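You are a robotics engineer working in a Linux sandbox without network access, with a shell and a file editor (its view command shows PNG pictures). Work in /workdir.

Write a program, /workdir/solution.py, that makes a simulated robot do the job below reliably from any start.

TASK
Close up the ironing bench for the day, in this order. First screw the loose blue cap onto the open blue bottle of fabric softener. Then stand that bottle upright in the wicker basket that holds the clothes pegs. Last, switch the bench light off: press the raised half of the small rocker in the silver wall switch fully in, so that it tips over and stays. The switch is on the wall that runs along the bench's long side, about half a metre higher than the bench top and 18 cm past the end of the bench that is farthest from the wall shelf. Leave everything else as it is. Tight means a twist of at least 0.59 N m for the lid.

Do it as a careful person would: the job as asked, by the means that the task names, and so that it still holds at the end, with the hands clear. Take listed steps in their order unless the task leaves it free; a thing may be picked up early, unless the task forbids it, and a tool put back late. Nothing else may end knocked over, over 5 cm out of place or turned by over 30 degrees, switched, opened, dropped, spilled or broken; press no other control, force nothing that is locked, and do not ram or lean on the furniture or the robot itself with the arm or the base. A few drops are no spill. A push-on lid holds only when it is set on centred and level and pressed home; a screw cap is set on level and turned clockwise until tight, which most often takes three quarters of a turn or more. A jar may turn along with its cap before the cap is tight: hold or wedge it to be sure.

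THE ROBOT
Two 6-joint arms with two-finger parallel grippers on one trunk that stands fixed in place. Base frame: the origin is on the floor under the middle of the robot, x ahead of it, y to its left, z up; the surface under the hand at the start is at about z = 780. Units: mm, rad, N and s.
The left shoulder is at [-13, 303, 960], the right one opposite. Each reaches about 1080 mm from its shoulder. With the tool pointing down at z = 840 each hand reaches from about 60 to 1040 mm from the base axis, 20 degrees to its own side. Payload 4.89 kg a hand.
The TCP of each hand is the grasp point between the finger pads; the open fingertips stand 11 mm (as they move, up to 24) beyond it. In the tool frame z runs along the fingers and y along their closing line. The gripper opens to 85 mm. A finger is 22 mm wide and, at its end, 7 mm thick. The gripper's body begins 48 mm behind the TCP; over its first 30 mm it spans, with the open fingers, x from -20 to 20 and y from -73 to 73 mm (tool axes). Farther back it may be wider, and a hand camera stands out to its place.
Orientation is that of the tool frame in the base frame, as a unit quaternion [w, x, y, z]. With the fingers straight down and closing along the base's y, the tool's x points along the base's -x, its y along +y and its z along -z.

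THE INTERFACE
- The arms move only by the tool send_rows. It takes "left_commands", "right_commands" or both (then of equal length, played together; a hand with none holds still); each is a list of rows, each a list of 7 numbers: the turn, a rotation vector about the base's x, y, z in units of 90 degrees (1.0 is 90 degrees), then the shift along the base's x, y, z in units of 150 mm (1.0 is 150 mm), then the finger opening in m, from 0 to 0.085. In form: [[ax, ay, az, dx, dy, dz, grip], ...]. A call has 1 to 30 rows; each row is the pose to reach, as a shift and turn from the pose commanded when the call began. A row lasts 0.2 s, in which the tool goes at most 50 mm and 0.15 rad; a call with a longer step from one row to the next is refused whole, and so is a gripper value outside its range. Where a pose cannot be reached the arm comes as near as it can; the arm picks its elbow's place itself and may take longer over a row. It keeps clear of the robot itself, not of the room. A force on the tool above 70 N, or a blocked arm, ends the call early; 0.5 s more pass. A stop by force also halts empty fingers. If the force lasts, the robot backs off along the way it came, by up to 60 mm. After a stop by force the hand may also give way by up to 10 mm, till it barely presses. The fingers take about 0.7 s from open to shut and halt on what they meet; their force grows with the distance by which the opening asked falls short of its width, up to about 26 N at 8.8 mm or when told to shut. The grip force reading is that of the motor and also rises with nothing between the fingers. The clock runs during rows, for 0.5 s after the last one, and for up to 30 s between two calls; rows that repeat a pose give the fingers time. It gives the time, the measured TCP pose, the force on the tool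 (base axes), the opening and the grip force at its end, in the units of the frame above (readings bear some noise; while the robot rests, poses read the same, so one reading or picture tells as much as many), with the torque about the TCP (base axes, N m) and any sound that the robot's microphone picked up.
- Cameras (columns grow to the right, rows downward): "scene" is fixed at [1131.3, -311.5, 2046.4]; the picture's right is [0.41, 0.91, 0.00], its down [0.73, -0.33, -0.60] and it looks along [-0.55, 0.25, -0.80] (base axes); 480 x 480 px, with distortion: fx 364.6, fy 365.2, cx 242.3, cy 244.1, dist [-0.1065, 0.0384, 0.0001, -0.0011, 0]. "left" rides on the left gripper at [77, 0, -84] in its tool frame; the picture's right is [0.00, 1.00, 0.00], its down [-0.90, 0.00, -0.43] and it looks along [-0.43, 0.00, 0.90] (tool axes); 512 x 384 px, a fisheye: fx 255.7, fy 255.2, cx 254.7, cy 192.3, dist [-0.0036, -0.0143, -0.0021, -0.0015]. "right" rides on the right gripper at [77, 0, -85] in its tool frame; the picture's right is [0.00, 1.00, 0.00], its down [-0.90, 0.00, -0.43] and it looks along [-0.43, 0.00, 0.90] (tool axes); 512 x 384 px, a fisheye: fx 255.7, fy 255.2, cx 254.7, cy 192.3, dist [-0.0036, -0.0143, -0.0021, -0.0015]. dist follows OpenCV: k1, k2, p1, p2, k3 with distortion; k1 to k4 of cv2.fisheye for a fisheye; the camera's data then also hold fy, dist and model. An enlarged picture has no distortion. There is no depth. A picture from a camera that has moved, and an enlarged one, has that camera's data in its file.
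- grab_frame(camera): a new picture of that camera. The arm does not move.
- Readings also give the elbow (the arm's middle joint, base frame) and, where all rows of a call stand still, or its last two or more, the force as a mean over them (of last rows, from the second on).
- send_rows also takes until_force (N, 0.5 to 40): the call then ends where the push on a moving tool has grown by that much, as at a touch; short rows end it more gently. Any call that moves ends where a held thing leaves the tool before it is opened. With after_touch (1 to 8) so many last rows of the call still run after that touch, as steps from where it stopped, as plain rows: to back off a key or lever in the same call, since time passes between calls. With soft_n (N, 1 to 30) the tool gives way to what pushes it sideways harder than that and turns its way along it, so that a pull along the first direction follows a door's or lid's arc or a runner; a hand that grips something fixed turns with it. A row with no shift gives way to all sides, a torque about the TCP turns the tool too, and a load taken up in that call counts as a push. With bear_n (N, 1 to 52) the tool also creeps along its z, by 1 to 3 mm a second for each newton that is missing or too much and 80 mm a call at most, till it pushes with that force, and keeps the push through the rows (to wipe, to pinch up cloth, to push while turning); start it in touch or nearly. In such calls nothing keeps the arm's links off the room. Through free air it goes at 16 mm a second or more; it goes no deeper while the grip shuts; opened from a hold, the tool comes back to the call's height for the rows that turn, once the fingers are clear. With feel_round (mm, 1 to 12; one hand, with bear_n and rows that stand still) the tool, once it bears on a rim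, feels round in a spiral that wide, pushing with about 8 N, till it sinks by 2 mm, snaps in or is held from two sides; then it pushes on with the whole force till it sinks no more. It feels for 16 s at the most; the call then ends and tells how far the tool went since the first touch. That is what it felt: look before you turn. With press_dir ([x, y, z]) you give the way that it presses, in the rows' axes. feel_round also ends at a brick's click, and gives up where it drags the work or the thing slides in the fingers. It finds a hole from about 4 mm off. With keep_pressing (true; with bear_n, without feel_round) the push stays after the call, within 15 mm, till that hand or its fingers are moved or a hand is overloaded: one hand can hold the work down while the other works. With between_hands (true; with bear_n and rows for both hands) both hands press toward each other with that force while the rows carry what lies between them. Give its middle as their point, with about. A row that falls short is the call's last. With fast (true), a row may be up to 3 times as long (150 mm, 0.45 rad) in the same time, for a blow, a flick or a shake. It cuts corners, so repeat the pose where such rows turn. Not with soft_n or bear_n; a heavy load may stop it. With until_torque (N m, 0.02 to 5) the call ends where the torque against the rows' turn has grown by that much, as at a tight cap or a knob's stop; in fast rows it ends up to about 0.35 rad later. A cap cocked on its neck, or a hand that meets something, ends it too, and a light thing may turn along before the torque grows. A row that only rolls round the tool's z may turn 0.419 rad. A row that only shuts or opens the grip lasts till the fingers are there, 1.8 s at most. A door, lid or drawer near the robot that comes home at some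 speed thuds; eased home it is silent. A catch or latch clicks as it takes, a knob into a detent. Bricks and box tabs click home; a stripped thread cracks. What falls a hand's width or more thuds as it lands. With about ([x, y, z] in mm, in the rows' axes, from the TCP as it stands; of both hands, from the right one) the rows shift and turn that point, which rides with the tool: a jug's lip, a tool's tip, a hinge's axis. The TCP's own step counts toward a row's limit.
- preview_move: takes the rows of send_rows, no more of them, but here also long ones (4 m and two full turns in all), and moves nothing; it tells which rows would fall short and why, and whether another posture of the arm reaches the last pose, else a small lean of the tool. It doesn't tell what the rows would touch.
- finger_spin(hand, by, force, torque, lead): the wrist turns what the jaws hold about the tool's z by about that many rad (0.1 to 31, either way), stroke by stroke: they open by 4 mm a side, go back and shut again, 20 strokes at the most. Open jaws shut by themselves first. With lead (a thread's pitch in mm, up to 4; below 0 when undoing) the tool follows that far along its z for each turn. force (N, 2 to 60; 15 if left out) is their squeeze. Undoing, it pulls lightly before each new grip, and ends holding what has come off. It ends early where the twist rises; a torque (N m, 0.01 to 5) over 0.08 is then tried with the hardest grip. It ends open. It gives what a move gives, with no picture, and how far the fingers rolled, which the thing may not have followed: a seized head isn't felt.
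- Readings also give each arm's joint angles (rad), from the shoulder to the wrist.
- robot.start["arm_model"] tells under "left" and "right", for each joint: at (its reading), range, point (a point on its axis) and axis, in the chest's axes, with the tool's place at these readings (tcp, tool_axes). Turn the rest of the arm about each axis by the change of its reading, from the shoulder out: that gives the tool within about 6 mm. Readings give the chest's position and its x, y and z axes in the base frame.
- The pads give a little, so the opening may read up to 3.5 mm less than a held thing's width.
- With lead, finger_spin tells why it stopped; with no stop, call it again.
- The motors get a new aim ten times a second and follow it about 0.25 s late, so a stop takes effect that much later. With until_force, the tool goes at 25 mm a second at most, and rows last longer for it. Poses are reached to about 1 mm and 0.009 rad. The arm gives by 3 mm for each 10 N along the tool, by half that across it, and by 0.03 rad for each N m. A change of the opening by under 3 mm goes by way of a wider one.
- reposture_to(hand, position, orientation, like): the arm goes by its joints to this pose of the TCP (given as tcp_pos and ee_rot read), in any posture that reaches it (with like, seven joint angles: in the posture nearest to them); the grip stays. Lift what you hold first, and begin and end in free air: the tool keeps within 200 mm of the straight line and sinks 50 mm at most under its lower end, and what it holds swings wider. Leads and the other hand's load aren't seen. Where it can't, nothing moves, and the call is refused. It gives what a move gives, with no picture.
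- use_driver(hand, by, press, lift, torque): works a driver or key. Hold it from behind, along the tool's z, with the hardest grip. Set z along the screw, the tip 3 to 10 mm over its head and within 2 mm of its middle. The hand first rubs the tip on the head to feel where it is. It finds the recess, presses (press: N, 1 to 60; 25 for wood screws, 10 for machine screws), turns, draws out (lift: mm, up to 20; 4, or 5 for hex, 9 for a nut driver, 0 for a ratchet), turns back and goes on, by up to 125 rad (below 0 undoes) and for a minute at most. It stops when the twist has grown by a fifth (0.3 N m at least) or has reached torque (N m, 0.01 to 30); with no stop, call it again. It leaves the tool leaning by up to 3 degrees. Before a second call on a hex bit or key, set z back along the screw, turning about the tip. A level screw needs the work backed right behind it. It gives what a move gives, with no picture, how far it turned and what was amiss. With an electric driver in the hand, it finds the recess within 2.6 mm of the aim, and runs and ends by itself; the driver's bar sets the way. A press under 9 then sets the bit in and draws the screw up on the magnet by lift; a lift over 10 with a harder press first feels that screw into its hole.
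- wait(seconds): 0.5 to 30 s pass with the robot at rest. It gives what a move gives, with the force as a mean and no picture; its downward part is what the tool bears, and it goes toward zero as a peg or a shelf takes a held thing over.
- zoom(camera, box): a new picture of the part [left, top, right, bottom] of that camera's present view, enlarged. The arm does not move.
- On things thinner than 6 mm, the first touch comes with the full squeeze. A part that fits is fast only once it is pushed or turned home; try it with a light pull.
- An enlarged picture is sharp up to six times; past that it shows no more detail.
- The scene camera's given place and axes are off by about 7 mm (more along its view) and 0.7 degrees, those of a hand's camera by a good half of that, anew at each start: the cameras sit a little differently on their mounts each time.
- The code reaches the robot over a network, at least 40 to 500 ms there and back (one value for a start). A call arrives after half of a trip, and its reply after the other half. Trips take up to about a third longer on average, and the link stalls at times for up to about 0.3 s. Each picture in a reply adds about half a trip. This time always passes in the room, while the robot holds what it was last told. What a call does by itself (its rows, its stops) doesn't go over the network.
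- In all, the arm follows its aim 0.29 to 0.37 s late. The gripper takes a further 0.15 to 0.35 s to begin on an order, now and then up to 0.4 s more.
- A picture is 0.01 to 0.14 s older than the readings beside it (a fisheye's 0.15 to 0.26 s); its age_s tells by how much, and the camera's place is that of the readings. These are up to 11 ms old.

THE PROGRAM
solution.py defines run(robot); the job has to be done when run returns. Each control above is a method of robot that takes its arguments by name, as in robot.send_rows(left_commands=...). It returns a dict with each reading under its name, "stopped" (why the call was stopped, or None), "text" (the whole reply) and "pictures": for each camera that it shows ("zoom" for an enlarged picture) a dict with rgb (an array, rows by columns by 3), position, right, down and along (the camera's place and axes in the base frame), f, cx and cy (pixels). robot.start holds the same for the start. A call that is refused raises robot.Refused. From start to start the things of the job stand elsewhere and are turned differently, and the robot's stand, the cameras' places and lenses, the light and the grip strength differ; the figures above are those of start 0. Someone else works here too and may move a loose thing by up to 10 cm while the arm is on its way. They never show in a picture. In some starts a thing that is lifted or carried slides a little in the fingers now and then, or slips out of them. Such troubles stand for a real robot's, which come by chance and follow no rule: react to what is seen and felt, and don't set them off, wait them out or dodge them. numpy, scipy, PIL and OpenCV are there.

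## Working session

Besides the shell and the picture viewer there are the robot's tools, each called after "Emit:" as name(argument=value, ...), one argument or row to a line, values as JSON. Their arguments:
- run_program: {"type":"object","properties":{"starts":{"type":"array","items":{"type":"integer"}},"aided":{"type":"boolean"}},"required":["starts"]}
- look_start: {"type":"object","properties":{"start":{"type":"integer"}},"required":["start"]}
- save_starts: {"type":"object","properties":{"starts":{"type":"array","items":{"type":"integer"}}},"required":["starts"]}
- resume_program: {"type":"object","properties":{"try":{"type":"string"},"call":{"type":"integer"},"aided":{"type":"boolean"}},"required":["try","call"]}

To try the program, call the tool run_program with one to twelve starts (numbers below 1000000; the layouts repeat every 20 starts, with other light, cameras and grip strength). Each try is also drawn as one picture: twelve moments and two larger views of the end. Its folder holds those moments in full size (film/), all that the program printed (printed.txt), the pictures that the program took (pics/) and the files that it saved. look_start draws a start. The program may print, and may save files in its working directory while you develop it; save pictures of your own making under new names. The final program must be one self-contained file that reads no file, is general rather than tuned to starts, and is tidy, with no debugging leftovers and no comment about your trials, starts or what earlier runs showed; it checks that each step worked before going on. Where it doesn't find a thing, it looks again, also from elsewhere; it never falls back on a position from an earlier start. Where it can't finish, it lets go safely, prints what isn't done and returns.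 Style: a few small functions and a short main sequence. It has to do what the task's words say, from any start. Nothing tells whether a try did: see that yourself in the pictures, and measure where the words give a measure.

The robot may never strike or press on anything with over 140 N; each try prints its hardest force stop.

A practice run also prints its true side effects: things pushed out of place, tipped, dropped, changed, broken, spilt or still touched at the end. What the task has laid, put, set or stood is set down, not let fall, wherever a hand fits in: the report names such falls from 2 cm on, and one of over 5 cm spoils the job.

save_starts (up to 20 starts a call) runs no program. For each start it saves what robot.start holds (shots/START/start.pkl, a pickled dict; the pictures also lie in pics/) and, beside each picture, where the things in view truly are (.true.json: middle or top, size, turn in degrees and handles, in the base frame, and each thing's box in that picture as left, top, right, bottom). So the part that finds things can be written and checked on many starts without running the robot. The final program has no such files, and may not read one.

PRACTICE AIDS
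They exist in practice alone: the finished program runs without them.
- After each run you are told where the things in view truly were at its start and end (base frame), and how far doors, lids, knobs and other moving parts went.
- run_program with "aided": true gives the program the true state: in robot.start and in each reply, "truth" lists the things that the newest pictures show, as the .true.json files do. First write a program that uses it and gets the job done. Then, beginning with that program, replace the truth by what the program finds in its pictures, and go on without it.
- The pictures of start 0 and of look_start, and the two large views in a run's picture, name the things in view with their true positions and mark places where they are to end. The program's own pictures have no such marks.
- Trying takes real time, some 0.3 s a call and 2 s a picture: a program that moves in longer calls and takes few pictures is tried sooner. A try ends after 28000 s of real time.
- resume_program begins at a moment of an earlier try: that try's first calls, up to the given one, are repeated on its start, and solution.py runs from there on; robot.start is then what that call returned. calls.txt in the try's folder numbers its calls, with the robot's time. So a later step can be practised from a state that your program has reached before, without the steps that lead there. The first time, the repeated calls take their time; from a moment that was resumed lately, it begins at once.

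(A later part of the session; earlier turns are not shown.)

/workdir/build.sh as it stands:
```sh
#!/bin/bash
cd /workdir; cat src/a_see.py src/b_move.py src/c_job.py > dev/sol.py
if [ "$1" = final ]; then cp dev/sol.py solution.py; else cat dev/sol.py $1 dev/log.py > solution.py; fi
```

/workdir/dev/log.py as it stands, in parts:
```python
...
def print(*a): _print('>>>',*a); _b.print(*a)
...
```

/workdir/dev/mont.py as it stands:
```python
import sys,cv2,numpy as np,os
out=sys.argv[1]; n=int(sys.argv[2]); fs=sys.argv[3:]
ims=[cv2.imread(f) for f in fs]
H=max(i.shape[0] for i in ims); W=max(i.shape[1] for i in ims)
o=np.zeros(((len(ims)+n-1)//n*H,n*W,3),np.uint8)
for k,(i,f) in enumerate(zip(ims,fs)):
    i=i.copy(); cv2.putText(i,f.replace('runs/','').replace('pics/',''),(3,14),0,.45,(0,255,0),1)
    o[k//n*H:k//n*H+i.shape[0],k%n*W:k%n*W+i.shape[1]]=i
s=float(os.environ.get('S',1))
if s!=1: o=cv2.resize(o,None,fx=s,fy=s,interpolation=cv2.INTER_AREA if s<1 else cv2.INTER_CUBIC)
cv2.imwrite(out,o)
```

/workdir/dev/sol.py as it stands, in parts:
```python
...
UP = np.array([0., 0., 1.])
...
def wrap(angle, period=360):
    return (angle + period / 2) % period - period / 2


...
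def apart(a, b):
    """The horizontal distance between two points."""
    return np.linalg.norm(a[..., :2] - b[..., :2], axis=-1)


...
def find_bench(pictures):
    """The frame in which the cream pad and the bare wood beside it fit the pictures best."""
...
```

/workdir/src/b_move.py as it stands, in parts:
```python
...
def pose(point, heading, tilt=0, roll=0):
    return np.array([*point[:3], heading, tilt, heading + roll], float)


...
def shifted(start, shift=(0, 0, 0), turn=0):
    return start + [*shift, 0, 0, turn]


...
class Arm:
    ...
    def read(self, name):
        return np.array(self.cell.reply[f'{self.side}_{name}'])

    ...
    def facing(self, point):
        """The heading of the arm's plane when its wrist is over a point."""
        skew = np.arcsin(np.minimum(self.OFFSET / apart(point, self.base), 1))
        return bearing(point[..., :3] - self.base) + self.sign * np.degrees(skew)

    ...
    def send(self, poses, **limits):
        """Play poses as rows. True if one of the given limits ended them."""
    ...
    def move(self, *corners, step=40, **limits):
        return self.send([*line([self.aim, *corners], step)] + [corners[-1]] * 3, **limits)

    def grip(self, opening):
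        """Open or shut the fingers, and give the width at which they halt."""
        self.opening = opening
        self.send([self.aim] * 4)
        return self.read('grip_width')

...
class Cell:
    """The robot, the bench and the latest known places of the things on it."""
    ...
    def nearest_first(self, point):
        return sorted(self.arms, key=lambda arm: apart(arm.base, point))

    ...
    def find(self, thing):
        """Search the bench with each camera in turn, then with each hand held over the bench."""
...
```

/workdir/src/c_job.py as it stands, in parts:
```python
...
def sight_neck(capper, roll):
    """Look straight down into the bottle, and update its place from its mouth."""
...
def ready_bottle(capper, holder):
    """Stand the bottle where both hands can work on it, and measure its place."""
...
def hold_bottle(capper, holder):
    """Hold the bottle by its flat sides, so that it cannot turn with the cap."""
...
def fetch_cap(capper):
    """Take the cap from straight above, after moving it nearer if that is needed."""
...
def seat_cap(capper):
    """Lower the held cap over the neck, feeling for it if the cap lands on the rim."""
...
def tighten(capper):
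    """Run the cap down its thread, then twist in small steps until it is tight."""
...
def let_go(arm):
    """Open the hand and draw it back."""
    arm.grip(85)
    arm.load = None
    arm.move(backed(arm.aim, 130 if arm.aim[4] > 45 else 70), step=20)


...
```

```bash
cd /workdir && for s in 1 2 3 4 5 6 8 9 11 12; do echo "== $s"; grep "seat_cap\| tighten" runs/013_start$s/printed.txt | tail -n +2| sed -E 's/^[0-9]+ ([0-9.]+) ([a-z_>]+) . \[[^,]*,[^,]*, ([0-9.]+)\] F (\[[^]]*\]) T (\[[^]]*\]) w ([0-9.]+) ([0-9.]+) q6 (-?[0-9]+)(.{0,20}).*/\2 z\3 F\4 T\5 g\7 q\8\9/' ; done
```

```text
== 1
seat_cap>move z1079.2 F[0.5, 0.6, 1.0] T[-0.02, -0.04, -0.04] g36.2 q-160 stopped in row 2 (r
seat_cap z1075.0 F[0.5, 1.2, -0.7] T[-0.01, 0.01, 0.02] g36.5 q-160
seat_cap z1050.8 F[4.9, -9.9, 9.5] T[-0.19, -0.23, 0.08] g36.6 q-158 the right tool went
tighten>move z1048.3 F[3.8, -9.3, 3.6] T[-0.27, 0.23, 0.07] g36.0 q64
tighten>move z1048.1 F[1.0, -0.6, 0.8] T[0.18, -0.07, -0.58] g35.8 q91 stopped in row 6 (r
tighten z1048.1 F[0.3, -0.4, -0.7] T[0.27, 0.35, -0.17] g36.1 q91
tighten z1048.2 F[-2.1, -0.4, 0.6] T[0.27, 0.6, 0.47] g36.5 q92
tighten z1048.2 F[-2.1, 2.3, 0.3] T[0.31, 0.56, 0.62] g36.1 q94
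tighten z1048.2 F[-1.4, 1.5, -0.1] T[0.46, 0.41, 0.65] g36.3 q95
tighten z1048.2 F[-2.0, 1.1, 0.6] T[0.48, 0.41, 0.66] g36.1 q96
tighten z1048.1 F[-0.3, -1.0, 1.1] T[0.32, 0.27, 0.7] g35.7 q98
tighten z1047.9 F[0.5, -1.6, 0.0] T[0.11, 0.26, 0.72] g35.8 q100
tighten z1047.9 F[0.0, -2.7, -0.5] T[0.21, 0.25, 0.82] g36.1 q102
== 2
seat_cap>move z1050.9 F[0.7, -0.9, 1.0] T[-0.02, -0.02, 0.01] g37.6 q-160 stopped in row 2 (r
tighten>move z1048.4 F[2.6, -3.4, 4.6] T[0.02, -0.68, 0.1] g38.5 q61
tighten>move z1047.8 F[0.8, -1.0, 0.3] T[-0.02, -0.16, -0.59] g37.5 q91 stopped in row 6 (r
tighten z1047.8 F[0.6, 0.0, -0.4] T[0.05, -0.01, -0.16] g37.9 q91
tighten z1047.9 F[-1.2, -0.4, -0.2] T[0.16, -0.22, 0.33] g37.9 q92
tighten z1047.8 F[-1.7, -1.2, 2.6] T[0.0, -0.39, 0.56] g38.3 q93
tighten z1047.8 F[-2.3, -0.5, 1.7] T[-0.01, -0.38, 0.56] g38.2 q95
tighten z1047.8 F[-1.9, -1.0, -1.1] T[-0.17, -0.25, 0.66] g38.6 q96
tighten z1047.7 F[-0.8, -1.3, -0.2] T[-0.26, -0.26, 0.71] g38.4 q98
tighten z1047.9 F[-1.5, -2.1, 0.7] T[-0.28, -0.22, 0.77] g38.0 q100
tighten z1047.9 F[-1.8, -1.3, -0.7] T[-0.34, -0.41, 0.82] g39.2 q100
== 3
seat_cap>move z1078.8 F[-0.7, -0.2, -0.7] T[-0.02, 0.01, -0.02] g35.6 q-160 stopped in row 2 (r
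seat_cap z1078.7 F[-0.5, -0.9, 8.8] T[0.14, 0.06, 0.01] g35.6 q-160
seat_cap z1049.5 F[-0.4, 0.0, 1.2] T[-0.01, 0.0, 0.0] g35.2 q-159 the right tool went
tighten>move z1047.4 F[-5.6, 4.5, 5.1] T[0.45, -0.06, 0.03] g35.8 q62
tighten>move z1046.9 F[-0.6, 1.5, 0.1] T[-0.11, 0.02, -0.61] g35.2 q93 stopped in row 6 (r
tighten z1046.9 F[0.4, 1.6, -0.1] T[0.08, -0.1, -0.1] g35.2 q93
tighten z1046.8 F[-0.4, -1.4, -0.3] T[0.03, -0.05, 0.4] g34.8 q94
tighten z1046.8 F[0.0, -0.9, -0.3] T[0.11, -0.18, 0.63] g35.6 q96
tighten z1046.9 F[0.1, -0.9, -0.7] T[-0.08, -0.33, 0.76] g35.2 q98
tighten z1047.0 F[-1.1, -1.6, -0.8] T[-0.19, -0.34, 0.71] g35.7 q99
tighten z1047.0 F[-2.2, -0.2, 0.0] T[-0.27, -0.22, 0.84] g35.9 q100
== 4
seat_cap>move z1076.5 F[-0.4, 0.2, 1.7] T[0.0, 0.02, 0.01] g42.9 q-160 stopped in row 2 (r
seat_cap z1076.4 F[-0.7, 0.1, 8.3] T[0.05, 0.16, 0.01] g42.4 q-160
seat_cap z1047.1 F[-1.2, 0.4, 0.6] T[-0.04, 0.04, -0.01] g43.2 q-160 the right tool went
tighten>move z1044.3 F[-0.7, 0.0, 4.5] T[0.04, 0.06, 0.06] g42.7 q61
tighten>move z1044.2 F[0.7, -0.8, 1.3] T[0.08, -0.06, -0.48] g42.7 q91 stopped in row 6 (r
tighten z1044.2 F[-1.0, -0.1, 0.7] T[0.03, 0.03, -0.01] g43.2 q91
tighten z1044.2 F[-1.2, 0.1, -0.2] T[0.22, 0.0, 0.41] g43.1 q92
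tighten z1044.2 F[-0.2, 0.0, 0.2] T[0.02, 0.02, 0.5] g43.1 q93
tighten z1044.3 F[-1.8, -0.9, -1.3] T[-0.07, 0.03, 0.56] g42.9 q95
tighten z1044.3 F[-1.0, -0.8, -0.6] T[-0.26, -0.04, 0.61] g42.9 q96
tighten z1044.4 F[-1.4, -0.1, 1.2] T[-0.35, 0.13, 0.66] g43.5 q98
tighten z1044.3 F[-2.7, -0.8, 0.4] T[-0.36, 0.17, 0.76] g43.3 q99
tighten z1044.3 F[-2.9, -0.5, -0.3] T[-0.39, 0.25, 0.79] g43.4 q100
tighten z1044.4 F[-5.0, -0.4, 0.8] T[-0.32, 0.28, 0.87] g42.9 q102
== 5
seat_cap>move z1069.3 F[0.6, -0.2, 0.6] T[-0.01, -0.01, 0.0] g30.6 q-160 stopped in row 2 (r
seat_cap z1069.0 F[-0.4, -0.7, 7.0] T[-0.12, -0.03, -0.02] g30.3 q-160
seat_cap z1039.4 F[-0.6, -0.3, 0.0] T[-0.03, -0.02, -0.06] g30.1 q-160 the right tool went
tighten>move z1036.9 F[-0.1, 0.1, 3.2] T[-0.05, -0.02, 0.02] g30.2 q61
tighten>move z1036.5 F[0.3, 0.8, 0.4] T[-0.13, -0.06, -0.61] g29.8 q92 stopped in row 6 (r
tighten z1036.5 F[-0.8, 0.2, 0.4] T[0.01, -0.03, -0.12] g30.6 q92
tighten z1036.6 F[-1.1, -1.0, 0.4] T[-0.19, -0.22, 0.54] g29.7 q94
tighten z1036.6 F[-2.3, -1.4, 2.8] T[0.1, -0.18, 0.61] g29.8 q95
tighten z1036.6 F[-1.4, -0.3, 2.6] T[-0.18, -0.27, 0.65] g29.7 q96
tighten z1036.5 F[-1.3, -2.1, 2.9] T[-0.17, -0.29, 0.73] g30.0 q98
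tighten z1036.5 F[-1.4, -1.2, 2.5] T[-0.18, -0.15, 0.66] g30.1 q99
tighten z1036.5 F[-1.0, -0.9, 3.6] T[-0.19, -0.24, 0.8] g30.2 q100
tighten z1036.3 F[-1.6, -0.7, -0.2] T[-0.2, -0.28, 0.82] g30.2 q102
== 6
seat_cap>move z1074.0 F[-0.1, -1.1, 0.9] T[0.02, -0.02, 0.02] g35.0 q-160 stopped in row 2 (r
seat_cap z1073.7 F[0.2, -0.2, 8.3] T[0.16, 0.03, 0.03] g34.4 q-160
seat_cap z1044.7 F[-0.2, 0.2, 0.5] T[0.02, -0.04, -0.01] g34.5 q-159 the right tool went
tighten>move z1042.2 F[-4.1, 1.5, 3.3] T[0.31, 0.27, 0.08] g34.3 q62
tighten>move z1041.7 F[0.2, -1.3, 0.6] T[0.01, -0.09, -0.57] g34.0 q94 stopped in row 6 (r
tighten z1041.7 F[-0.7, 0.0, 0.8] T[0.0, 0.02, -0.1] g34.3 q93
tighten z1041.6 F[-0.5, 0.8, 0.7] T[-0.03, -0.11, 0.56] g34.7 q94
tighten z1041.6 F[-2.1, 0.6, 0.4] T[-0.03, -0.04, 0.63] g34.4 q96
tighten z1041.6 F[-2.5, -1.5, -0.3] T[-0.24, -0.21, 0.65] g34.9 q98
tighten z1041.6 F[-1.6, 0.0, -1.7] T[-0.2, -0.17, 0.72] g35.2 q99
tighten z1041.6 F[-1.4, -0.4, -0.4] T[-0.23, -0.23, 0.77] g35.3 q101
tighten z1041.6 F[-1.9, 0.1, -0.5] T[-0.17, -0.2, 0.8] g34.7 q102
tighten z1041.6 F[-1.7, -1.0, 0.4] T[-0.21, -0.23, 0.84] g34.5 q103
== 8
seat_cap>move z1080.7 F[0.4, 0.6, 0.5] T[0.0, 0.03, -0.01] g36.9 q-160 stopped in row 1 (r
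seat_cap z1080.6 F[-0.3, -0.4, 7.9] T[-0.01, -0.12, -0.03] g36.7 q-160
seat_cap z1051.1 F[-0.1, 0.2, 1.4] T[-0.04, -0.03, 0.0] g36.7 q-160 the right tool went
tighten>move z1048.9 F[-5.1, 5.0, 5.4] T[-0.01, -0.38, 0.04] g36.6 q61
tighten>move z1048.8 F[0.5, 0.8, 0.8] T[-0.1, 0.01, -0.53] g37.1 q91 stopped in row 6 (r
tighten z1048.8 F[0.1, 0.6, 0.1] T[-0.16, -0.3, -0.21] g36.3 q91
tighten z1048.8 F[-0.5, -0.5, -0.6] T[-0.11, -0.56, 0.52] g36.7 q92
tighten z1048.8 F[-0.7, -0.3, -0.5] T[-0.23, -0.56, 0.57] g36.6 q94
tighten z1048.9 F[-1.1, -0.6, 0.8] T[-0.38, -0.5, 0.63] g37.1 q96
tighten z1048.9 F[-0.5, 0.4, 1.3] T[-0.44, -0.57, 0.72] g37.2 q97
tighten z1048.8 F[-0.3, -1.5, -0.8] T[-0.4, -0.46, 0.76] g36.5 q98
tighten z1048.8 F[-0.7, 0.3, -0.3] T[-0.5, -0.42, 0.78] g37.3 q100
tighten z1048.6 F[-1.0, -2.4, -0.8] T[-0.52, -0.52, 0.9] g37.0 q102
== 9
seat_cap>move z1079.6 F[-0.5, 0.2, 1.7] T[0.01, 0.02, 0.04] g41.7 q-160 stopped in row 1 (r
seat_cap z1079.4 F[0.3, 0.3, 8.3] T[0.15, 0.12, 0.01] g41.7 q-160
seat_cap z1050.8 F[-0.6, 0.5, 0.5] T[0.03, 0.04, 0.01] g41.3 q-159 the right tool went
tighten>move z1047.7 F[-3.5, 2.0, 3.8] T[0.12, 0.27, 0.06] g41.5 q62
tighten>move z1047.2 F[0.9, 0.1, 0.4] T[0.12, 0.01, -0.49] g40.7 q132 stopped in row 12 (
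tighten z1047.0 F[-1.8, 3.1, 1.2] T[0.11, 0.05, 0.01] g40.6 q132
tighten z1047.2 F[0.8, 0.9, -0.1] T[0.22, 0.06, 0.43] g40.7 q133
tighten z1047.2 F[2.1, 1.3, 3.1] T[0.23, 0.12, 0.47] g40.7 q134
tighten z1047.1 F[1.0, 1.3, 1.3] T[0.22, 0.17, 0.52] g40.5 q136
tighten z1047.1 F[0.0, 0.1, 0.4] T[0.45, 0.25, 0.65] g40.9 q138
tighten z1047.1 F[-0.1, -0.8, 0.0] T[0.64, 0.39, 0.75] g40.9 q140
tighten z1047.2 F[0.1, -0.9, 0.4] T[0.5, 0.29, 0.77] g40.4 q142
tighten z1047.2 F[-0.1, -1.2, 0.4] T[0.49, 0.27, 0.89] g40.8 q143
== 11
seat_cap>move z1079.5 F[-0.5, 0.2, -0.5] T[0.01, 0.02, -0.01] g32.2 q-160 stopped in row 2 (r
seat_cap z1069.0 F[0.6, -0.5, 0.6] T[0.01, -0.01, 0.01] g32.4 q-160
seat_cap z1050.2 F[-1.3, 2.0, 7.7] T[0.12, -0.05, 0.01] g32.8 q-160 the right tool went
tighten>move z1047.8 F[1.9, -1.3, 5.2] T[-0.48, 0.59, 0.06] g31.5 q61
tighten>move z1047.6 F[0.7, 0.7, 0.9] T[0.04, 0.02, -0.63] g32.7 q92 stopped in row 6 (r
tighten z1047.6 F[-0.7, 1.1, 1.3] T[0.17, 0.2, -0.28] g32.2 q93
tighten z1047.5 F[0.8, -1.3, 0.1] T[0.05, 0.36, 0.17] g31.7 q93
tighten z1047.5 F[-0.9, -1.9, 1.2] T[0.03, 0.44, 0.62] g32.7 q94
tighten z1047.5 F[-0.9, -0.4, 0.7] T[0.25, 0.59, 0.69] g32.5 q96
tighten z1047.5 F[-2.2, 0.1, 1.6] T[0.38, 0.62, 0.69] g32.5 q97
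tighten z1047.5 F[-1.9, -0.4, -0.5] T[0.45, 0.58, 0.72] g32.4 q99
tighten z1047.5 F[-2.5, 0.2, -0.8] T[0.44, 0.62, 0.81] g32.7 q100
tighten z1047.5 F[-2.1, -1.5, 1.2] T[0.31, 0.57, 0.85] g32.3 q101
== 12
seat_cap>move z1072.9 F[0.2, 0.4, 0.3] T[-0.03, 0.01, 0.01] g34.8 q160 stopped in row 2 (l
seat_cap z1072.8 F[-0.6, 0.8, 8.9] T[-0.03, 0.16, 0.02] g34.7 q160
seat_cap z1043.4 F[0.0, -0.4, 0.7] T[0.0, 0.01, 0.02] g34.9 q160 the left tool went 
tighten>move z1041.3 F[-2.7, 4.8, 3.3] T[-0.04, 0.8, 0.06] g34.4 q-61
tighten>move z1040.9 F[-0.2, 3.0, 0.3] T[0.06, 0.12, -0.53] g34.5 q-91 stopped in row 6 (l
tighten z1040.9 F[0.4, 1.1, -0.5] T[0.0, 0.0, -0.07] g34.1 q-91
tighten z1040.9 F[-1.6, 0.0, 3.4] T[-0.05, 0.17, 0.17] g34.6 q-92
tighten z1040.9 F[0.0, -1.2, 3.9] T[0.01, 0.34, 0.53] g34.9 q-93
tighten z1040.9 F[1.4, -1.8, 3.0] T[0.2, 0.33, 0.62] g35.2 q-94
tighten z1040.8 F[-0.9, -2.9, 3.3] T[0.02, 0.32, 0.65] g35.1 q-96
tighten z1040.8 F[-0.1, -1.1, 1.1] T[0.24, 0.29, 0.77] g35.2 q-98
tighten z1040.6 F[-0.4, 0.8, 0.2] T[0.35, 0.33, 0.78] g35.1 q-99
tighten z1040.6 F[0.5, -2.5, 0.6] T[0.25, 0.3, 0.88] g35.3 q-101
```

```bash
cd /workdir && cat > /tmp/x.py <<'E'

_sib = stand_in_basket
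def stand_in_basket(cell):
    global TILTS
    arm = cell.nearest_first(cell.basket.place)[0]
    TILTS = (45,) if apart(arm.base, cell.basket.place) > 860 else (30,)
    print(TILTS)
    _sib(cell)
def switch_light_off(cell): pass
E
./build.sh /tmp/x.py; python dev/mont.py v/b.png 4 $(ls runs/013_start3/pics/*zoom.png | tail -8 | head -4) $(ls runs/013_start12/pics/*zoom.png | tail -4)
```

```text
(no output)
```

Emit:
run_program(
  starts=[1,4,5,6,9],
  aided=true,
)

```text
start 1: the program ran to its end; ended at 153 s after 73 calls; force stops 0; side effects: none; picture: runs/014_start1/film.png
truly, at the start (base frame, mm): fabric softener middle [690.0, -357.0, 918.0], turned -74.0 degrees; wicker basket middle [856.0, -243.0, 832.0], turned 148.0 degrees; bench light switch rocker middle [633.0, 378.0, 1343.0], turned to 7.0 degrees (shut -7.0, open 7.0)
truly, at the end (base frame, mm): fabric softener middle [848.0, -245.0, 936.0], turned -91.0 degrees; wicker basket middle [856.0, -243.0, 832.0], turned 148.0 degrees; bench light switch rocker middle [633.0, 378.0, 1343.0], turned to 7.0 degrees (shut -7.0, open 7.0)
truly, parts that move: bench light switch rocker turns from -7 (shut) to 7 (open) degrees: 7 at the start, 7 to 7 on the way, 7 at the end
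The cap is tight: 0.86 N m.
(30,)
The bottle stands in the basket.

start 4: the program ran to its end; ended at 182 s after 82 calls; force stops 0; side effects: none; picture: runs/014_start4/film.png
truly, at the start (base frame, mm): fabric softener middle [742.0, -357.0, 918.0], turned 54.0 degrees; wicker basket middle [950.0, -197.0, 832.0], turned 92.0 degrees; bench light switch rocker middle [633.0, 378.0, 1343.0], turned to 7.0 degrees (shut -7.0, open 7.0)
truly, at the end (base frame, mm): fabric softener middle [950.0, -200.0, 936.0], turned 125.0 degrees; wicker basket middle [950.0, -197.0, 832.0], turned 92.0 degrees; bench light switch rocker middle [633.0, 378.0, 1343.0], turned to 7.0 degrees (shut -7.0, open 7.0)
truly, parts that move: bench light switch rocker turns from -7 (shut) to 7 (open) degrees: 7 at the start, 7 to 7 on the way, 7 at the end
The cap is tight: 0.84 N m.
(45,)
The bottle stands in the basket.

start 5: the program ran to its end; ended at 163 s after 77 calls; force stops 0; side effects: none; picture: runs/014_start5/film.png
truly, at the start (base frame, mm): fabric softener middle [840.0, -489.0, 918.0], turned -154.0 degrees; wicker basket middle [817.0, -133.0, 832.0], turned 128.0 degrees; bench light switch rocker middle [633.0, 378.0, 1343.0], turned to 7.0 degrees (shut -7.0, open 7.0)
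truly, at the end (base frame, mm): fabric softener middle [786.0, -341.0, 918.0], turned 143.0 degrees; wicker basket middle [817.0, -133.0, 832.0], turned 128.0 degrees; bench light switch rocker middle [633.0, 378.0, 1343.0], turned to 7.0 degrees (shut -7.0, open 7.0); lid middle [786.0, -341.0, 1036.0], turned -129.0 degrees; clothes peg middle [804.0, -199.0, 800.0], turned 120.0 degrees; clothes peg middle [848.0, -191.0, 800.0], turned 87.0 degrees; clothes peg middle [811.0, -170.0, 800.0], turned 120.0 degrees; clothes peg middle [863.0, -144.0, 800.0], turned 135.0 degrees; clothes peg middle [877.0, -130.0, 800.0], turned 139.0 degrees; clothes peg middle [751.0, -111.0, 800.0], turned 126.0 degrees; clothes peg middle [780.0, -105.0, 800.0], turned 141.0 degrees; clothes peg middle [802.0, -92.0, 800.0], turned 152.0 degrees; clothes peg middle [819.0, -75.0, 800.0], turned 140.0 degrees
truly, parts that move: bench light switch rocker turns from -7 (shut) to 7 (open) degrees: 7 at the start, 7 to 7 on the way, 7 at the end
The cap is tight: 0.88 N m.
(30,)
EXC Trouble('stopped in row 15 (right hand): the held thing left the tool; the commanded pose is now the measured one')

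start 6: the program ran to its end; ended at 137 s after 69 calls; force stops 0; side effects: none; picture: runs/014_start6/film.png
truly, at the start (base frame, mm): fabric softener middle [675.0, -289.0, 918.0], turned 96.0 degrees; wicker basket middle [925.0, -195.0, 832.0], turned 75.0 degrees; bench light switch rocker middle [668.0, 342.0, 1343.0], turned to 7.0 degrees (shut -7.0, open 7.0)
truly, at the end (base frame, mm): fabric softener middle [904.0, -213.0, 936.0], turned 104.0 degrees; wicker basket middle [925.0, -195.0, 832.0], turned 75.0 degrees; bench light switch rocker middle [668.0, 342.0, 1343.0], turned to 7.0 degrees (shut -7.0, open 7.0)
truly, parts that move: bench light switch rocker turns from -7 (shut) to 7 (open) degrees: 7 at the start, 7 to 7 on the way, 7 at the end
The cap is tight: 0.91 N m.
(45,)
The bottle stands in the basket.

start 9: the program ran to its end; ended at 179 s after 82 calls; force stops 0; side effects: none; picture: runs/014_start9/film.png
truly, at the start (base frame, mm): fabric softener middle [713.0, -341.0, 918.0], turned 6.0 degrees; wicker basket middle [919.0, -102.0, 832.0], turned 145.0 degrees; bench light switch rocker middle [668.0, 342.0, 1343.0], turned to 7.0 degrees (shut -7.0, open 7.0)
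truly, at the end (base frame, mm): fabric softener middle [915.0, -103.0, 936.0], turned 2.0 degrees; wicker basket middle [919.0, -102.0, 832.0], turned 145.0 degrees; bench light switch rocker middle [668.0, 342.0, 1343.0], turned to 7.0 degrees (shut -7.0, open 7.0)
truly, parts that move: bench light switch rocker turns from -7 (shut) to 7 (open) degrees: 7 at the start, 7 to 7 on the way, 7 at the end
The cap is tight: 0.85 N m.
(45,)
The bottle stands in the basket.
```

View /workdir/v/b.png

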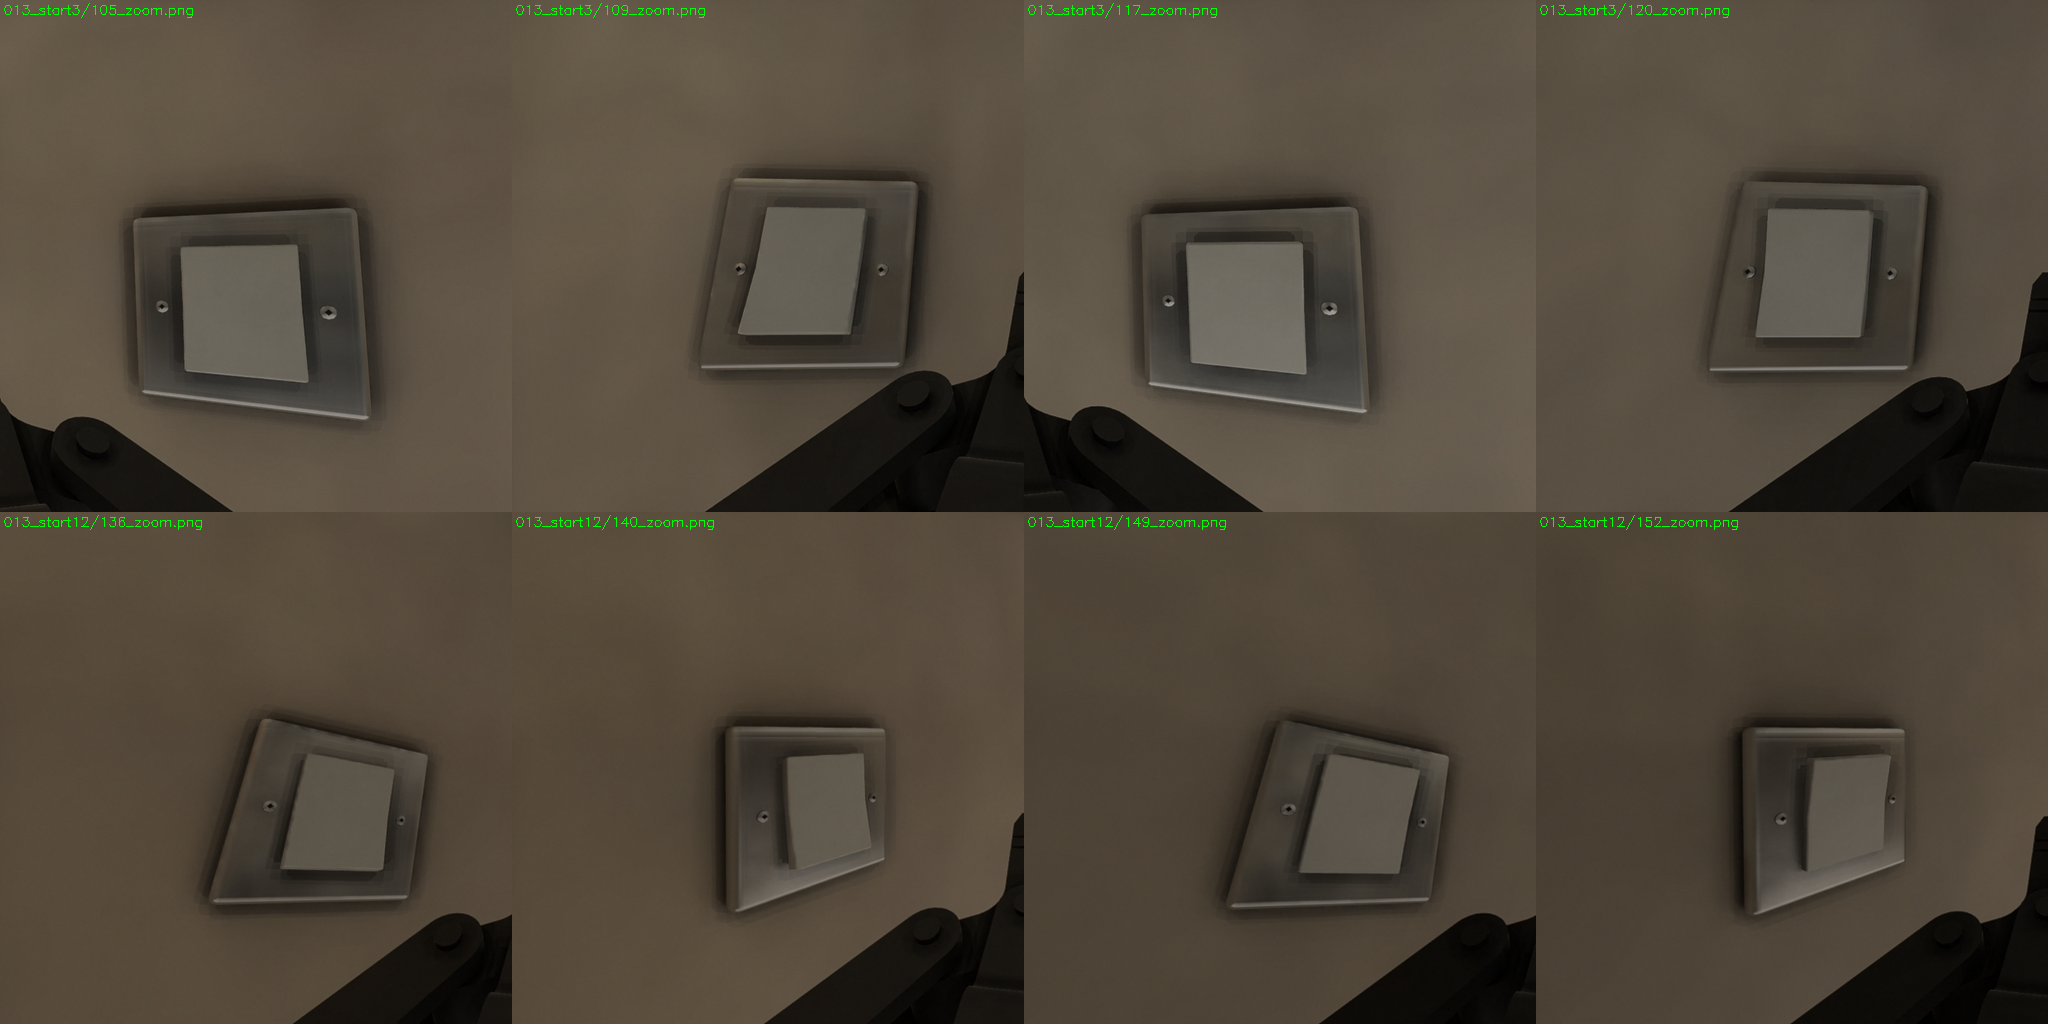

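```bash
cd /workdir && for r in runs/012_start{13,7,10}/printed.txt runs/013_start{1,3,5,8,11,12}/printed.txt runs/014_start{1,4,5,6,9}/log.txt; do echo == $r; grep -A12 "basket>carry>take>grip" $r | cut -c1-140 | sed 's/stand_in_basket>carry>//' | awk '/TRUE fabric/{next} /TRUE/{printf " %s", $0; next}{printf "\n%s",$0}' | tr -s ' ' | head -5; done
```

```text
== runs/012_start13/printed.txt

62 100.3 take>grip r [679.4, -261.2, 1037.5] F [-0.6, 1.3, 0.1] T [0.01, 0.0, -0.01] w 49.6 30.6 q6 -1
63 107.0 move r [979.9, -279.3, 1154.8] F [-0.7, 0.6, -7.0] T [0.03, 0.0, -0.02] w 49.6 29.9 q6 -30 TRUE lid [980.0, -280.0, 1153.0] -93.0 0
64 108.2 move r [994.1, -279.8, 1154.9] F [0.5, -0.7, -6.6] T [-0.02, 0.02, 0.01] w 49.6 29.8 q6 -30 TRUE lid [994.0, -280.0, 1153.0] -92.0 0
65 114.9 move r [995.0, -279.6, 1066.7] F [-0.1, -0.5, -6.7] T [0.01, 0.01, 0.03] w 49.1 29.2 q6 -30 TRUE lid [995.0, -280.0, 1065.0] -92.0 1
== runs/012_start7/printed.txt

73 123.8 take>grip l [502.8, 255.5, 1037.9] F [0.3, 0.1, 0.6] T [0.0, 0.0, -0.02] w 49.8 37.5 q6 1 TRUE lid [502.0, 255.0, 1036.0] -92.0 0
74 130.6 move l [641.4, 525.9, 1156.5] F [0.1, 0.0, -7.0] T [0.01, -0.03, 0.03] w 49.8 37.4 q6 -71 TRUE lid [641.0, 526.0, 1154.0] -137.0 0
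75 131.5 move l [641.4, 526.3, 1155.9] F [0.1, 0.4, -7.3] T [-0.02, -0.01, 0.0] w 49.8 36.9 q6 -71 TRUE lid [641.0, 526.0, 1153.0] -137.0 0
76 138.3 move l [640.4, 527.9, 1067.5] F [0.2, 0.6, -6.4] T [0.0, 0.01, 0.0] w 49.8 37.6 q6 -72 TRUE lid [640.0, 528.0, 1065.0] -137.0 0
== runs/012_start10/printed.txt

86 144.6 take>grip l [705.4, 27.7, 1031.6] F [0.1, -0.1, 1.7] T [-0.04, 0.05, -0.01] w 49.5 28.4 q6 1 TRUE lid [700.0, 30.0, 1029.0] -113.0 0
87 151.2 move l [808.5, 318.2, 1156.4] F [0.0, -0.1, -7.2] T [0.03, -0.07, 0.01] w 49.5 28.2 q6 -12 TRUE lid [802.0, 319.0, 1154.0] -102.0 0
88 153.5 move l [842.2, 411.9, 1155.2] F [0.2, 0.2, -6.8] T [-0.01, -0.07, 0.0] w 49.5 28.4 q6 -15 TRUE lid [836.0, 412.0, 1152.0] -98.0 1
89 160.1 move l [842.6, 411.3, 1067.4] F [0.7, -0.1, -6.3] T [-0.04, -0.06, 0.0] w 49.5 28.2 q6 -15 TRUE lid [836.0, 412.0, 1064.0] -98.0 1
== runs/013_start1/printed.txt

65 139.1 take>grip r [692.3, -358.7, 1037.2] F [-0.7, 0.3, 0.0] T [0.04, -0.01, 0.01] w 49.1 36.4 q6 -2
66 145.4 move r [857.0, -243.8, 1156.0] F [0.5, -0.3, -6.8] T [-0.04, -0.02, 0.01] w 49.1 36.5 q6 24 TRUE lid [855.0, -243.0, 1154.0] -145.0 1
67 152.4 move r [856.3, -243.3, 1067.1] F [-0.4, -0.2, -6.3] T [-0.03, -0.05, -0.01] w 48.7 35.5 q6 24 TRUE lid [854.0, -242.0, 1065.0] -146.0 2
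68 154.5 move r [856.6, -243.5, 1055.4] F [0.1, 0.9, -4.2] T [-0.02, -0.03, -0.03] w 48.7 35.3 q6 24 stopped in row 6 TRUE lid [854.0, -243.0, 1054.0] -146.0 2
== runs/013_start3/printed.txt

71 132.7 take>grip r [766.1, -369.1, 1038.0] F [-0.3, 0.9, -0.5] T [0.0, -0.04, -0.06] w 49.6 36.3 q6 -1 TRUE lid [766.0, -369.0, 1036.0] -127.0 0
72 140.3 move r [1009.4, -186.4, 1156.5] F [0.4, 0.1, -7.2] T [-0.01, 0.01, 0.02] w 49.2 35.4 q6 -23 TRUE lid [1009.0, -186.0, 1155.0] -85.0 0
73 142.8 move r [1021.0, -177.8, 1156.7] F [0.5, 0.4, -6.2] T [0.02, -0.01, 0.02] w 49.2 34.9 q6 -24 TRUE lid [1021.0, -178.0, 1154.0] -83.0 0
74 149.5 move r [1021.5, -176.8, 1067.3] F [1.0, 0.0, -6.5] T [0.03, -0.03, -0.01] w 49.2 34.8 q6 -24 TRUE lid [1022.0, -177.0, 1065.0] -83.0 1
== runs/013_start5/printed.txt

75 158.7 take>grip r [784.0, -372.4, 1038.6] F [-0.5, -0.1, 0.0] T [0.07, -0.03, -0.04] w 49.0 31.5 q6 -1 TRUE lid [782.0, -372.0, 1036.0] -133.0 0
76 165.5 move r [813.6, -133.1, 1155.6] F [0.1, 0.7, -6.8] T [0.01, 0.0, 0.01] w 49.0 31.4 q6 -14 TRUE lid [811.0, -134.0, 1153.0] -104.0 1
77 172.5 move r [815.0, -134.0, 1067.3] F [-0.1, 1.2, -7.8] T [0.0, -0.01, -0.01] w 49.0 30.6 q6 -14 TRUE lid [813.0, -135.0, 1064.0] -104.0 1
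78 174.6 move r [814.4, -133.2, 1056.7] F [0.0, -0.4, -4.7] T [0.04, 0.0, 0.02] w 49.0 30.8 q6 -14 stopped in row 6 (r TRUE lid [812.0, -134.0, 1054.0] -104.0 1
== runs/013_start8/printed.txt

65 119.5 take>grip r [751.6, -400.6, 1039.3] F [-0.6, 1.2, 0.1] T [0.02, 0.06, 0.01] w 48.5 37.5 q6 -31 TRUE lid [748.0, -402.0, 1036.0] -132.0 0
66 126.4 move r [1020.2, -282.6, 1155.4] F [0.5, -0.6, -6.1] T [0.02, -0.04, -0.01] w 48.5 36.4 q6 -6 TRUE lid [1016.0, -283.0, 1152.0] -146.0 1
67 128.0 move r [1033.6, -277.9, 1156.2] F [0.2, -0.9, -6.3] T [-0.03, -0.03, -0.02] w 48.5 35.9 q6 -6 TRUE lid [1029.0, -278.0, 1153.0] -146.0 1
68 134.8 move r [1033.6, -278.5, 1067.4] F [-0.2, -0.1, -6.2] T [0.02, -0.01, 0.02] w 48.5 35.2 q6 -6 TRUE lid [1029.0, -279.0, 1064.0] -146.0 1
== runs/013_start11/printed.txt

73 149.4 take>grip r [778.1, -363.5, 1037.8] F [-0.5, -0.6, -0.1] T [0.08, -0.05, 0.0] w 49.2 31.2 q6 -16 TRUE lid [772.0, -364.0, 1036.0] -127.0 0
74 156.2 move r [1023.2, -232.6, 1155.4] F [0.5, -0.9, -6.2] T [0.03, -0.08, 0.0] w 49.2 30.8 q6 -6 TRUE lid [1018.0, -234.0, 1153.0] -127.0 1
75 157.5 move r [1023.2, -232.8, 1155.6] F [-0.1, -0.6, -6.7] T [0.02, -0.06, 0.02] w 49.2 30.8 q6 -6 TRUE lid [1018.0, -234.0, 1153.0] -126.0 1
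76 164.3 move r [1023.7, -232.9, 1067.1] F [0.3, 0.0, -6.7] T [0.01, -0.01, 0.01] w 49.2 30.2 q6 -6 TRUE lid [1018.0, -234.0, 1065.0] -126.0 1
== runs/013_start12/printed.txt

98 173.7 take>grip l [649.9, 52.7, 1032.1] F [0.3, -0.5, -0.1] T [0.02, 0.03, 0.04] w 49.8 36.3 q6 1
99 180.4 move l [761.9, 341.8, 1157.4] F [0.2, -0.1, -6.1] T [-0.02, 0.0, -0.01] w 49.8 36.5 q6 8 TRUE lid [761.0, 342.0, 1154.0] -82.0 0
100 183.3 move l [805.5, 454.6, 1154.3] F [-0.9, 0.1, -6.9] T [0.01, -0.01, 0.02] w 49.8 35.9 q6 12 TRUE lid [805.0, 454.0, 1151.0] -70.0 0
101 190.0 move l [804.7, 454.9, 1066.9] F [0.7, 0.2, -6.9] T [0.03, 0.0, -0.02] w 49.3 35.4 q6 12 TRUE lid [804.0, 454.0, 1064.0] -72.0 0
== runs/014_start1/log.txt

65 126.3 stand_in_basket>take>grip r [689.1, -360.2, 1037.5] F [0.1, 0.7, -0.2] T [0.03, 0.02, 0.0] w 49.6 35.5 q6 -1
66 133.0 stand_in_basket>move r [856.6, -244.2, 1155.8] F [0.3, -0.7, -6.6] T [-0.02, -0.01, -0.01] w 49.1 34.3 q6 24 TRUE lid [855.0, -243.0, 1154.0] -145.0 1
67 139.9 stand_in_basket>move r [855.6, -243.2, 1067.2] F [0.3, 0.9, -6.1] T [-0.03, -0.05, -0.03] w 49.1 33.9 q6 24 TRUE lid [853.0, -243.0, 1065.0] -145.0 1
68 142.1 stand_in_basket>move r [855.8, -243.6, 1056.1] F [0.2, -0.4, -4.3] T [0.03, -0.04, -0.02] w 49.1 34.2 q6 24 s TRUE lid [854.0, -243.0, 1054.0] -145.0 2
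== runs/014_start4/log.txt

73 153.5 stand_in_basket>take>grip r [731.5, -360.4, 1037.4] F [-0.6, -0.1, 0.2] T [0.04, 0.02, 0.02] w 49.2 43.1 q6 -
74 160.4 stand_in_basket>move r [951.8, -196.4, 1155.2] F [0.0, 0.1, -5.8] T [0.01, -0.01, -0.02] w 48.6 41.7 q6 -4 TRUE lid [948.0, -197.0, 1154.0] -117.0 1
75 161.8 stand_in_basket>move r [951.8, -196.5, 1155.2] F [0.2, -0.4, -6.9] T [0.0, -0.06, 0.0] w 48.6 41.3 q6 -4 TRUE lid [948.0, -197.0, 1153.0] -118.0 1
76 168.7 stand_in_basket>move r [951.5, -196.1, 1067.5] F [-0.3, 0.2, -6.2] T [0.0, 0.0, 0.04] w 48.6 41.7 q6 -4 TRUE lid [947.0, -197.0, 1065.0] -118.0 1
== runs/014_start5/log.txt

76 159.3 stand_in_basket>take>grip r [783.9, -375.7, 1037.8] F [1.6, -0.2, -0.4] T [0.08, -0.01, -0.03] w 49.2 31.0 q6
77 162.9 stand_in_basket>move r [789.1, -331.0, 1155.5] F [0.3, -0.4, -0.2] T [0.05, -0.04, 0.04] w 0.0 25.7 q6 -3 sto TRUE lid [786.0, -341.0, 1036.0] -129.0 0
Traceback (most recent call last):
 File "solution.py", line 936, in run
== runs/014_start6/log.txt

61 112.7 stand_in_basket>take>grip r [676.9, -290.4, 1038.7] F [-0.6, 1.4, 2.6] T [0.02, 0.04, 0.03] w 49.2 36.7 q6 -1 TRUE lid [675.0, -290.0, 1036.0] -128.0 0
62 119.5 stand_in_basket>move r [925.1, -198.0, 1155.1] F [0.3, 0.3, -7.2] T [0.06, -0.14, 0.03] w 48.7 36.2 q6 -9 TRUE lid [916.0, -201.0, 1131.0] -117.0 4
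63 120.5 stand_in_basket>move r [925.0, -198.0, 1155.2] F [-0.1, -0.4, -6.7] T [0.08, -0.13, 0.03] w 48.7 35.7 q6 -9
64 127.1 stand_in_basket>move r [924.7, -198.3, 1078.7] F [-0.3, -0.8, -5.1] T [0.09, -0.03, -0.01] w 48.7 36.0 q6 -9 TRUE lid [916.0, -201.0, 1055.0] -119.0 4
== runs/014_start9/log.txt

73 149.8 stand_in_basket>take>grip r [705.1, -354.1, 1037.8] F [0.4, -0.7, 0.9] T [0.05, -0.03, -0.01] w 49.0 42.7 q6 
74 156.7 stand_in_basket>move r [896.9, -124.3, 1156.2] F [-1.2, -0.5, -6.7] T [-0.01, -0.02, -0.01] w 49.0 41.1 q6 -1 TRUE lid [898.0, -124.0, 1154.0] -100.0 0
75 158.7 stand_in_basket>move r [914.1, -102.5, 1155.6] F [-0.1, -0.3, -6.8] T [0.01, -0.02, 0.0] w 49.0 41.8 q6 -11 TRUE lid [915.0, -102.0, 1153.0] -98.0 0
76 165.6 stand_in_basket>move r [915.0, -102.1, 1066.5] F [-0.1, -0.3, -6.0] T [0.01, 0.01, 0.02] w 49.0 41.6 q6 -11 TRUE lid [916.0, -102.0, 1064.0] -98.0 0
```

```bash
cd /workdir && cat > /tmp/x.py <<'E'

def run(robot):
    cell = Cell(robot)
    _, cell.bench = find_bench(list(robot.start['pictures'].values()))
    for thing in cell.bottle, cell.cap, cell.basket: cell.find(thing)
    capper, holder = cell.nearest_first(cell.cap.place)
    ready_bottle(capper, holder)
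    p = cell.bottle.place
    for turn in (0, 45, 90):
        yaw = wrap(p[3] + turn - capper.facing(p), 180) + capper.facing(p)
        capper.move(pose(p[:3] + 330 * UP, yaw))
        for h in (251, 245, 239, 233, 227, 221):
            if capper.move(pose(p[:3] + h * UP, yaw), until_force=5): print('stop', capper.aim); break
            print(turn, h, capper.grip(0), capper.read('contact_force')); capper.grip(85)
        capper.move(pose(p[:3] + 330 * UP, yaw))
    sight_neck(capper, 90)
    fetch_cap(capper); hold_bottle(capper, holder); seat_cap(capper); tighten(capper)
    o = []
    for i in range(24):
        capper.send([shifted(capper.aim, turn=-2.5)] * 2)
        o.append(float(capper.read('wrist_torque')[2]))
        if 'heard' in cell.reply['text']: o.append('HEARD')
    print(o)
    let_go(capper); let_go(holder)
E
./build.sh /tmp/x.py; grep -h -A2 "seat_cap>move" runs/01[234]_*/{printed,log}.txt 2>/dev/null | awk '/seat_cap>move/{if(!/stopped/){gsub(/[][,]/," ");x=$5;y=$6;z=$7;f=1}else f=0} /TRUE lid/{if(f){gsub(/[][,]/," ");printf "%.0f %.0f %.0f t%s | ",$3-x,$4-y,$5-z,$7;f=0}}'
```

```text
-0 -0 -12 t0 | 1 -1 -9 t0 | 0 -0 -10 t0 | -1 0 -12 t0 | -1 0 -11 t0 | 1 -0 -12 t0 | -2 1 -12 t0 | 1 0 -12 t0 | -2 1 -11 t0 | -0 -0 -8 t0 | 0 -0 -0 t0 | -2 1 -6 t0 | -2 1 -13 t0 | -1 0 -11 t0 | -2 1 -11 t0 | 0 -0 -1 t0 | -1 0 -12 t0 | -0 -0 -11 t0 | -2 0 -11 t0 | 
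```

Emit:
run_program(
  starts=[13,0],
  aided=true,
)

```text
start 13: the program ran to its end; ended at 247 s after 138 calls; force stops 0; side effects: none; picture: runs/015_start13/film.png
truly, at the start (base frame, mm): fabric softener middle [680.0, -260.0, 918.0], turned 143.0 degrees; wicker basket middle [999.0, -274.0, 832.0], turned -135.0 degrees; bench light switch rocker middle [633.0, 378.0, 1343.0], turned to 7.0 degrees (shut -7.0, open 7.0)
truly, at the end (base frame, mm): fabric softener middle [685.0, -267.0, 918.0], turned 138.0 degrees; wicker basket middle [999.0, -274.0, 832.0], turned -135.0 degrees; bench light switch rocker middle [633.0, 378.0, 1343.0], turned to 7.0 degrees (shut -7.0, open 7.0); lid middle [685.0, -267.0, 1035.0], turned -136.0 degrees; clothes peg middle [919.0, -274.0, 800.0], turned -129.0 degrees; clothes peg middle [941.0, -279.0, 800.0], turned -122.0 degrees; clothes peg middle [960.0, -294.0, 800.0], turned -111.0 degrees; clothes peg middle [976.0, -315.0, 800.0], turned -122.0 degrees; clothes peg middle [989.0, -215.0, 800.0], turned -124.0 degrees; clothes peg middle [985.0, -343.0, 800.0], turned -137.0 degrees
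truly, parts that move: bench light switch rocker turns from -7 (shut) to 7 (open) degrees: 7 at the start, 7 to 7 on the way, 7 at the end
0 251 43.9 [ 0.1 -0.2  0.6]
0 245 44.8 [ 0.6  0.3 -1. ]
0 239 47.3 [ 1.   0.2 -0.2]
0 233 49.0 [-0.3  0.3  0.1]
0 227 51.3 [-0.8 -0.6  0.4]
0 221 57.2 [-0.7  0.7  0.1]
45 251 42.5 [ 0.1  0.8 -0.4]
45 245 43.7 [0.2 1.2 0.4]
45 239 46.1 [-0.8  0.5 -0.7]
45 233 50.5 [-0.1  1.7  3.2]
45 227 55.1 [0.7 0.1 1.8]
45 221 60.7 [-0.1  1.6  1.2]
90 251 44.1 [-0.5  1.6 -0.7]
90 245 44.4 [-1.1  0.   2. ]
90 239 47.5 [-2.1  0.3 -0.3]
90 233 48.3 [-2.5  1.6  6.7]
90 227 53.5 [-1.2 -0.5 11.3]
90 221 60.3 [-2.  -0.5 10.6]
The cap is tight: 0.91 N m.
[0.95, 1.02, 1.06, 1.03, 1.13, 1.28, 1.33, 1.09, 1.1, 1.03, 1.03, 1.03, 1.0, 1.03, 1.16, 1.31, 1.47, 1.63, 1.23, 1.23, 1.22, 1.14, 0.86, 0.96]

start 0: the program ran to its end; ended at 280 s after 154 calls; force stops 0; side effects: none; picture: runs/015_start0/film.png
truly, at the start (base frame, mm): fabric softener middle [815.0, -483.0, 918.0], turned 63.0 degrees; wicker basket middle [793.0, -203.0, 832.0], turned -140.0 degrees; bench light switch rocker middle [633.0, 378.0, 1343.0], turned to 7.0 degrees (shut -7.0, open 7.0)
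truly, at the end (base frame, mm): fabric softener middle [555.0, -410.0, 911.0], turned 90.0 degrees; wicker basket middle [793.0, -203.0, 832.0], turned -140.0 degrees; bench light switch rocker middle [633.0, 378.0, 1343.0], turned to 7.0 degrees (shut -7.0, open 7.0); lid middle [555.0, -410.0, 1028.0], turned -152.0 degrees; clothes peg middle [713.0, -196.0, 800.0], turned -134.0 degrees; clothes peg middle [734.0, -203.0, 800.0], turned -127.0 degrees; clothes peg middle [752.0, -220.0, 800.0], turned -116.0 degrees; clothes peg middle [766.0, -242.0, 800.0], turned -127.0 degrees; clothes peg middle [773.0, -271.0, 800.0], turned -142.0 degrees; clothes peg middle [787.0, -144.0, 800.0], turned -129.0 degrees; clothes peg middle [802.0, -157.0, 800.0], turned -133.0 degrees; clothes peg middle [830.0, -209.0, 800.0], turned -148.0 degrees; clothes peg middle [849.0, -171.0, 800.0], turned 179.0 degrees; clothes peg middle [859.0, -214.0, 800.0], turned -148.0 degrees
truly, parts that move: bench light switch rocker turns from -7 (shut) to 7 (open) degrees: 7 at the start, 7 to 7 on the way, 7 at the end
0 251 44.5 [0.1 0.4 0.3]
0 245 44.5 [ 0.3  0.4 -0.3]
0 239 46.8 [-1.3 -0.6  0. ]
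0 233 48.8 [-0.9 -0.1  0.3]
0 227 50.9 [ 0.3 -0.2 -0.4]
0 221 57.1 [-0.1  0.3  1.5]
45 251 42.4 [ 0.2 -0.8 -0.4]
45 245 43.7 [-0.3 -0.2  0.5]
45 239 45.9 [0.  0.4 0.4]
45 233 50.4 [ 1.  -0.3  2.7]
45 227 55.5 [ 0.3 -0.8  3.4]
45 221 60.9 [-0.3  0.5  1.2]
90 251 44.0 [-0.1  0.4  0. ]
90 245 44.9 [-0.3  1.2 -0.2]
90 239 47.2 [0.6 1.3 0.7]
90 233 48.4 [-1.2  2.6  9.4]
90 227 56.0 [-0.5  0.   7.7]
90 221 61.7 [-2.  -0.5  8.3]
The cap is tight: 0.87 N m.
[0.94, 0.97, 1.03, 1.11, 1.09, 1.12, 1.16, 0.96, 0.91, 0.84, 0.9, 0.87, 0.81, 0.98, 1.05, 1.21, 1.38, 1.11, 1.11, 1.05, 1.07, 0.79, 0.97, 0.88]
```

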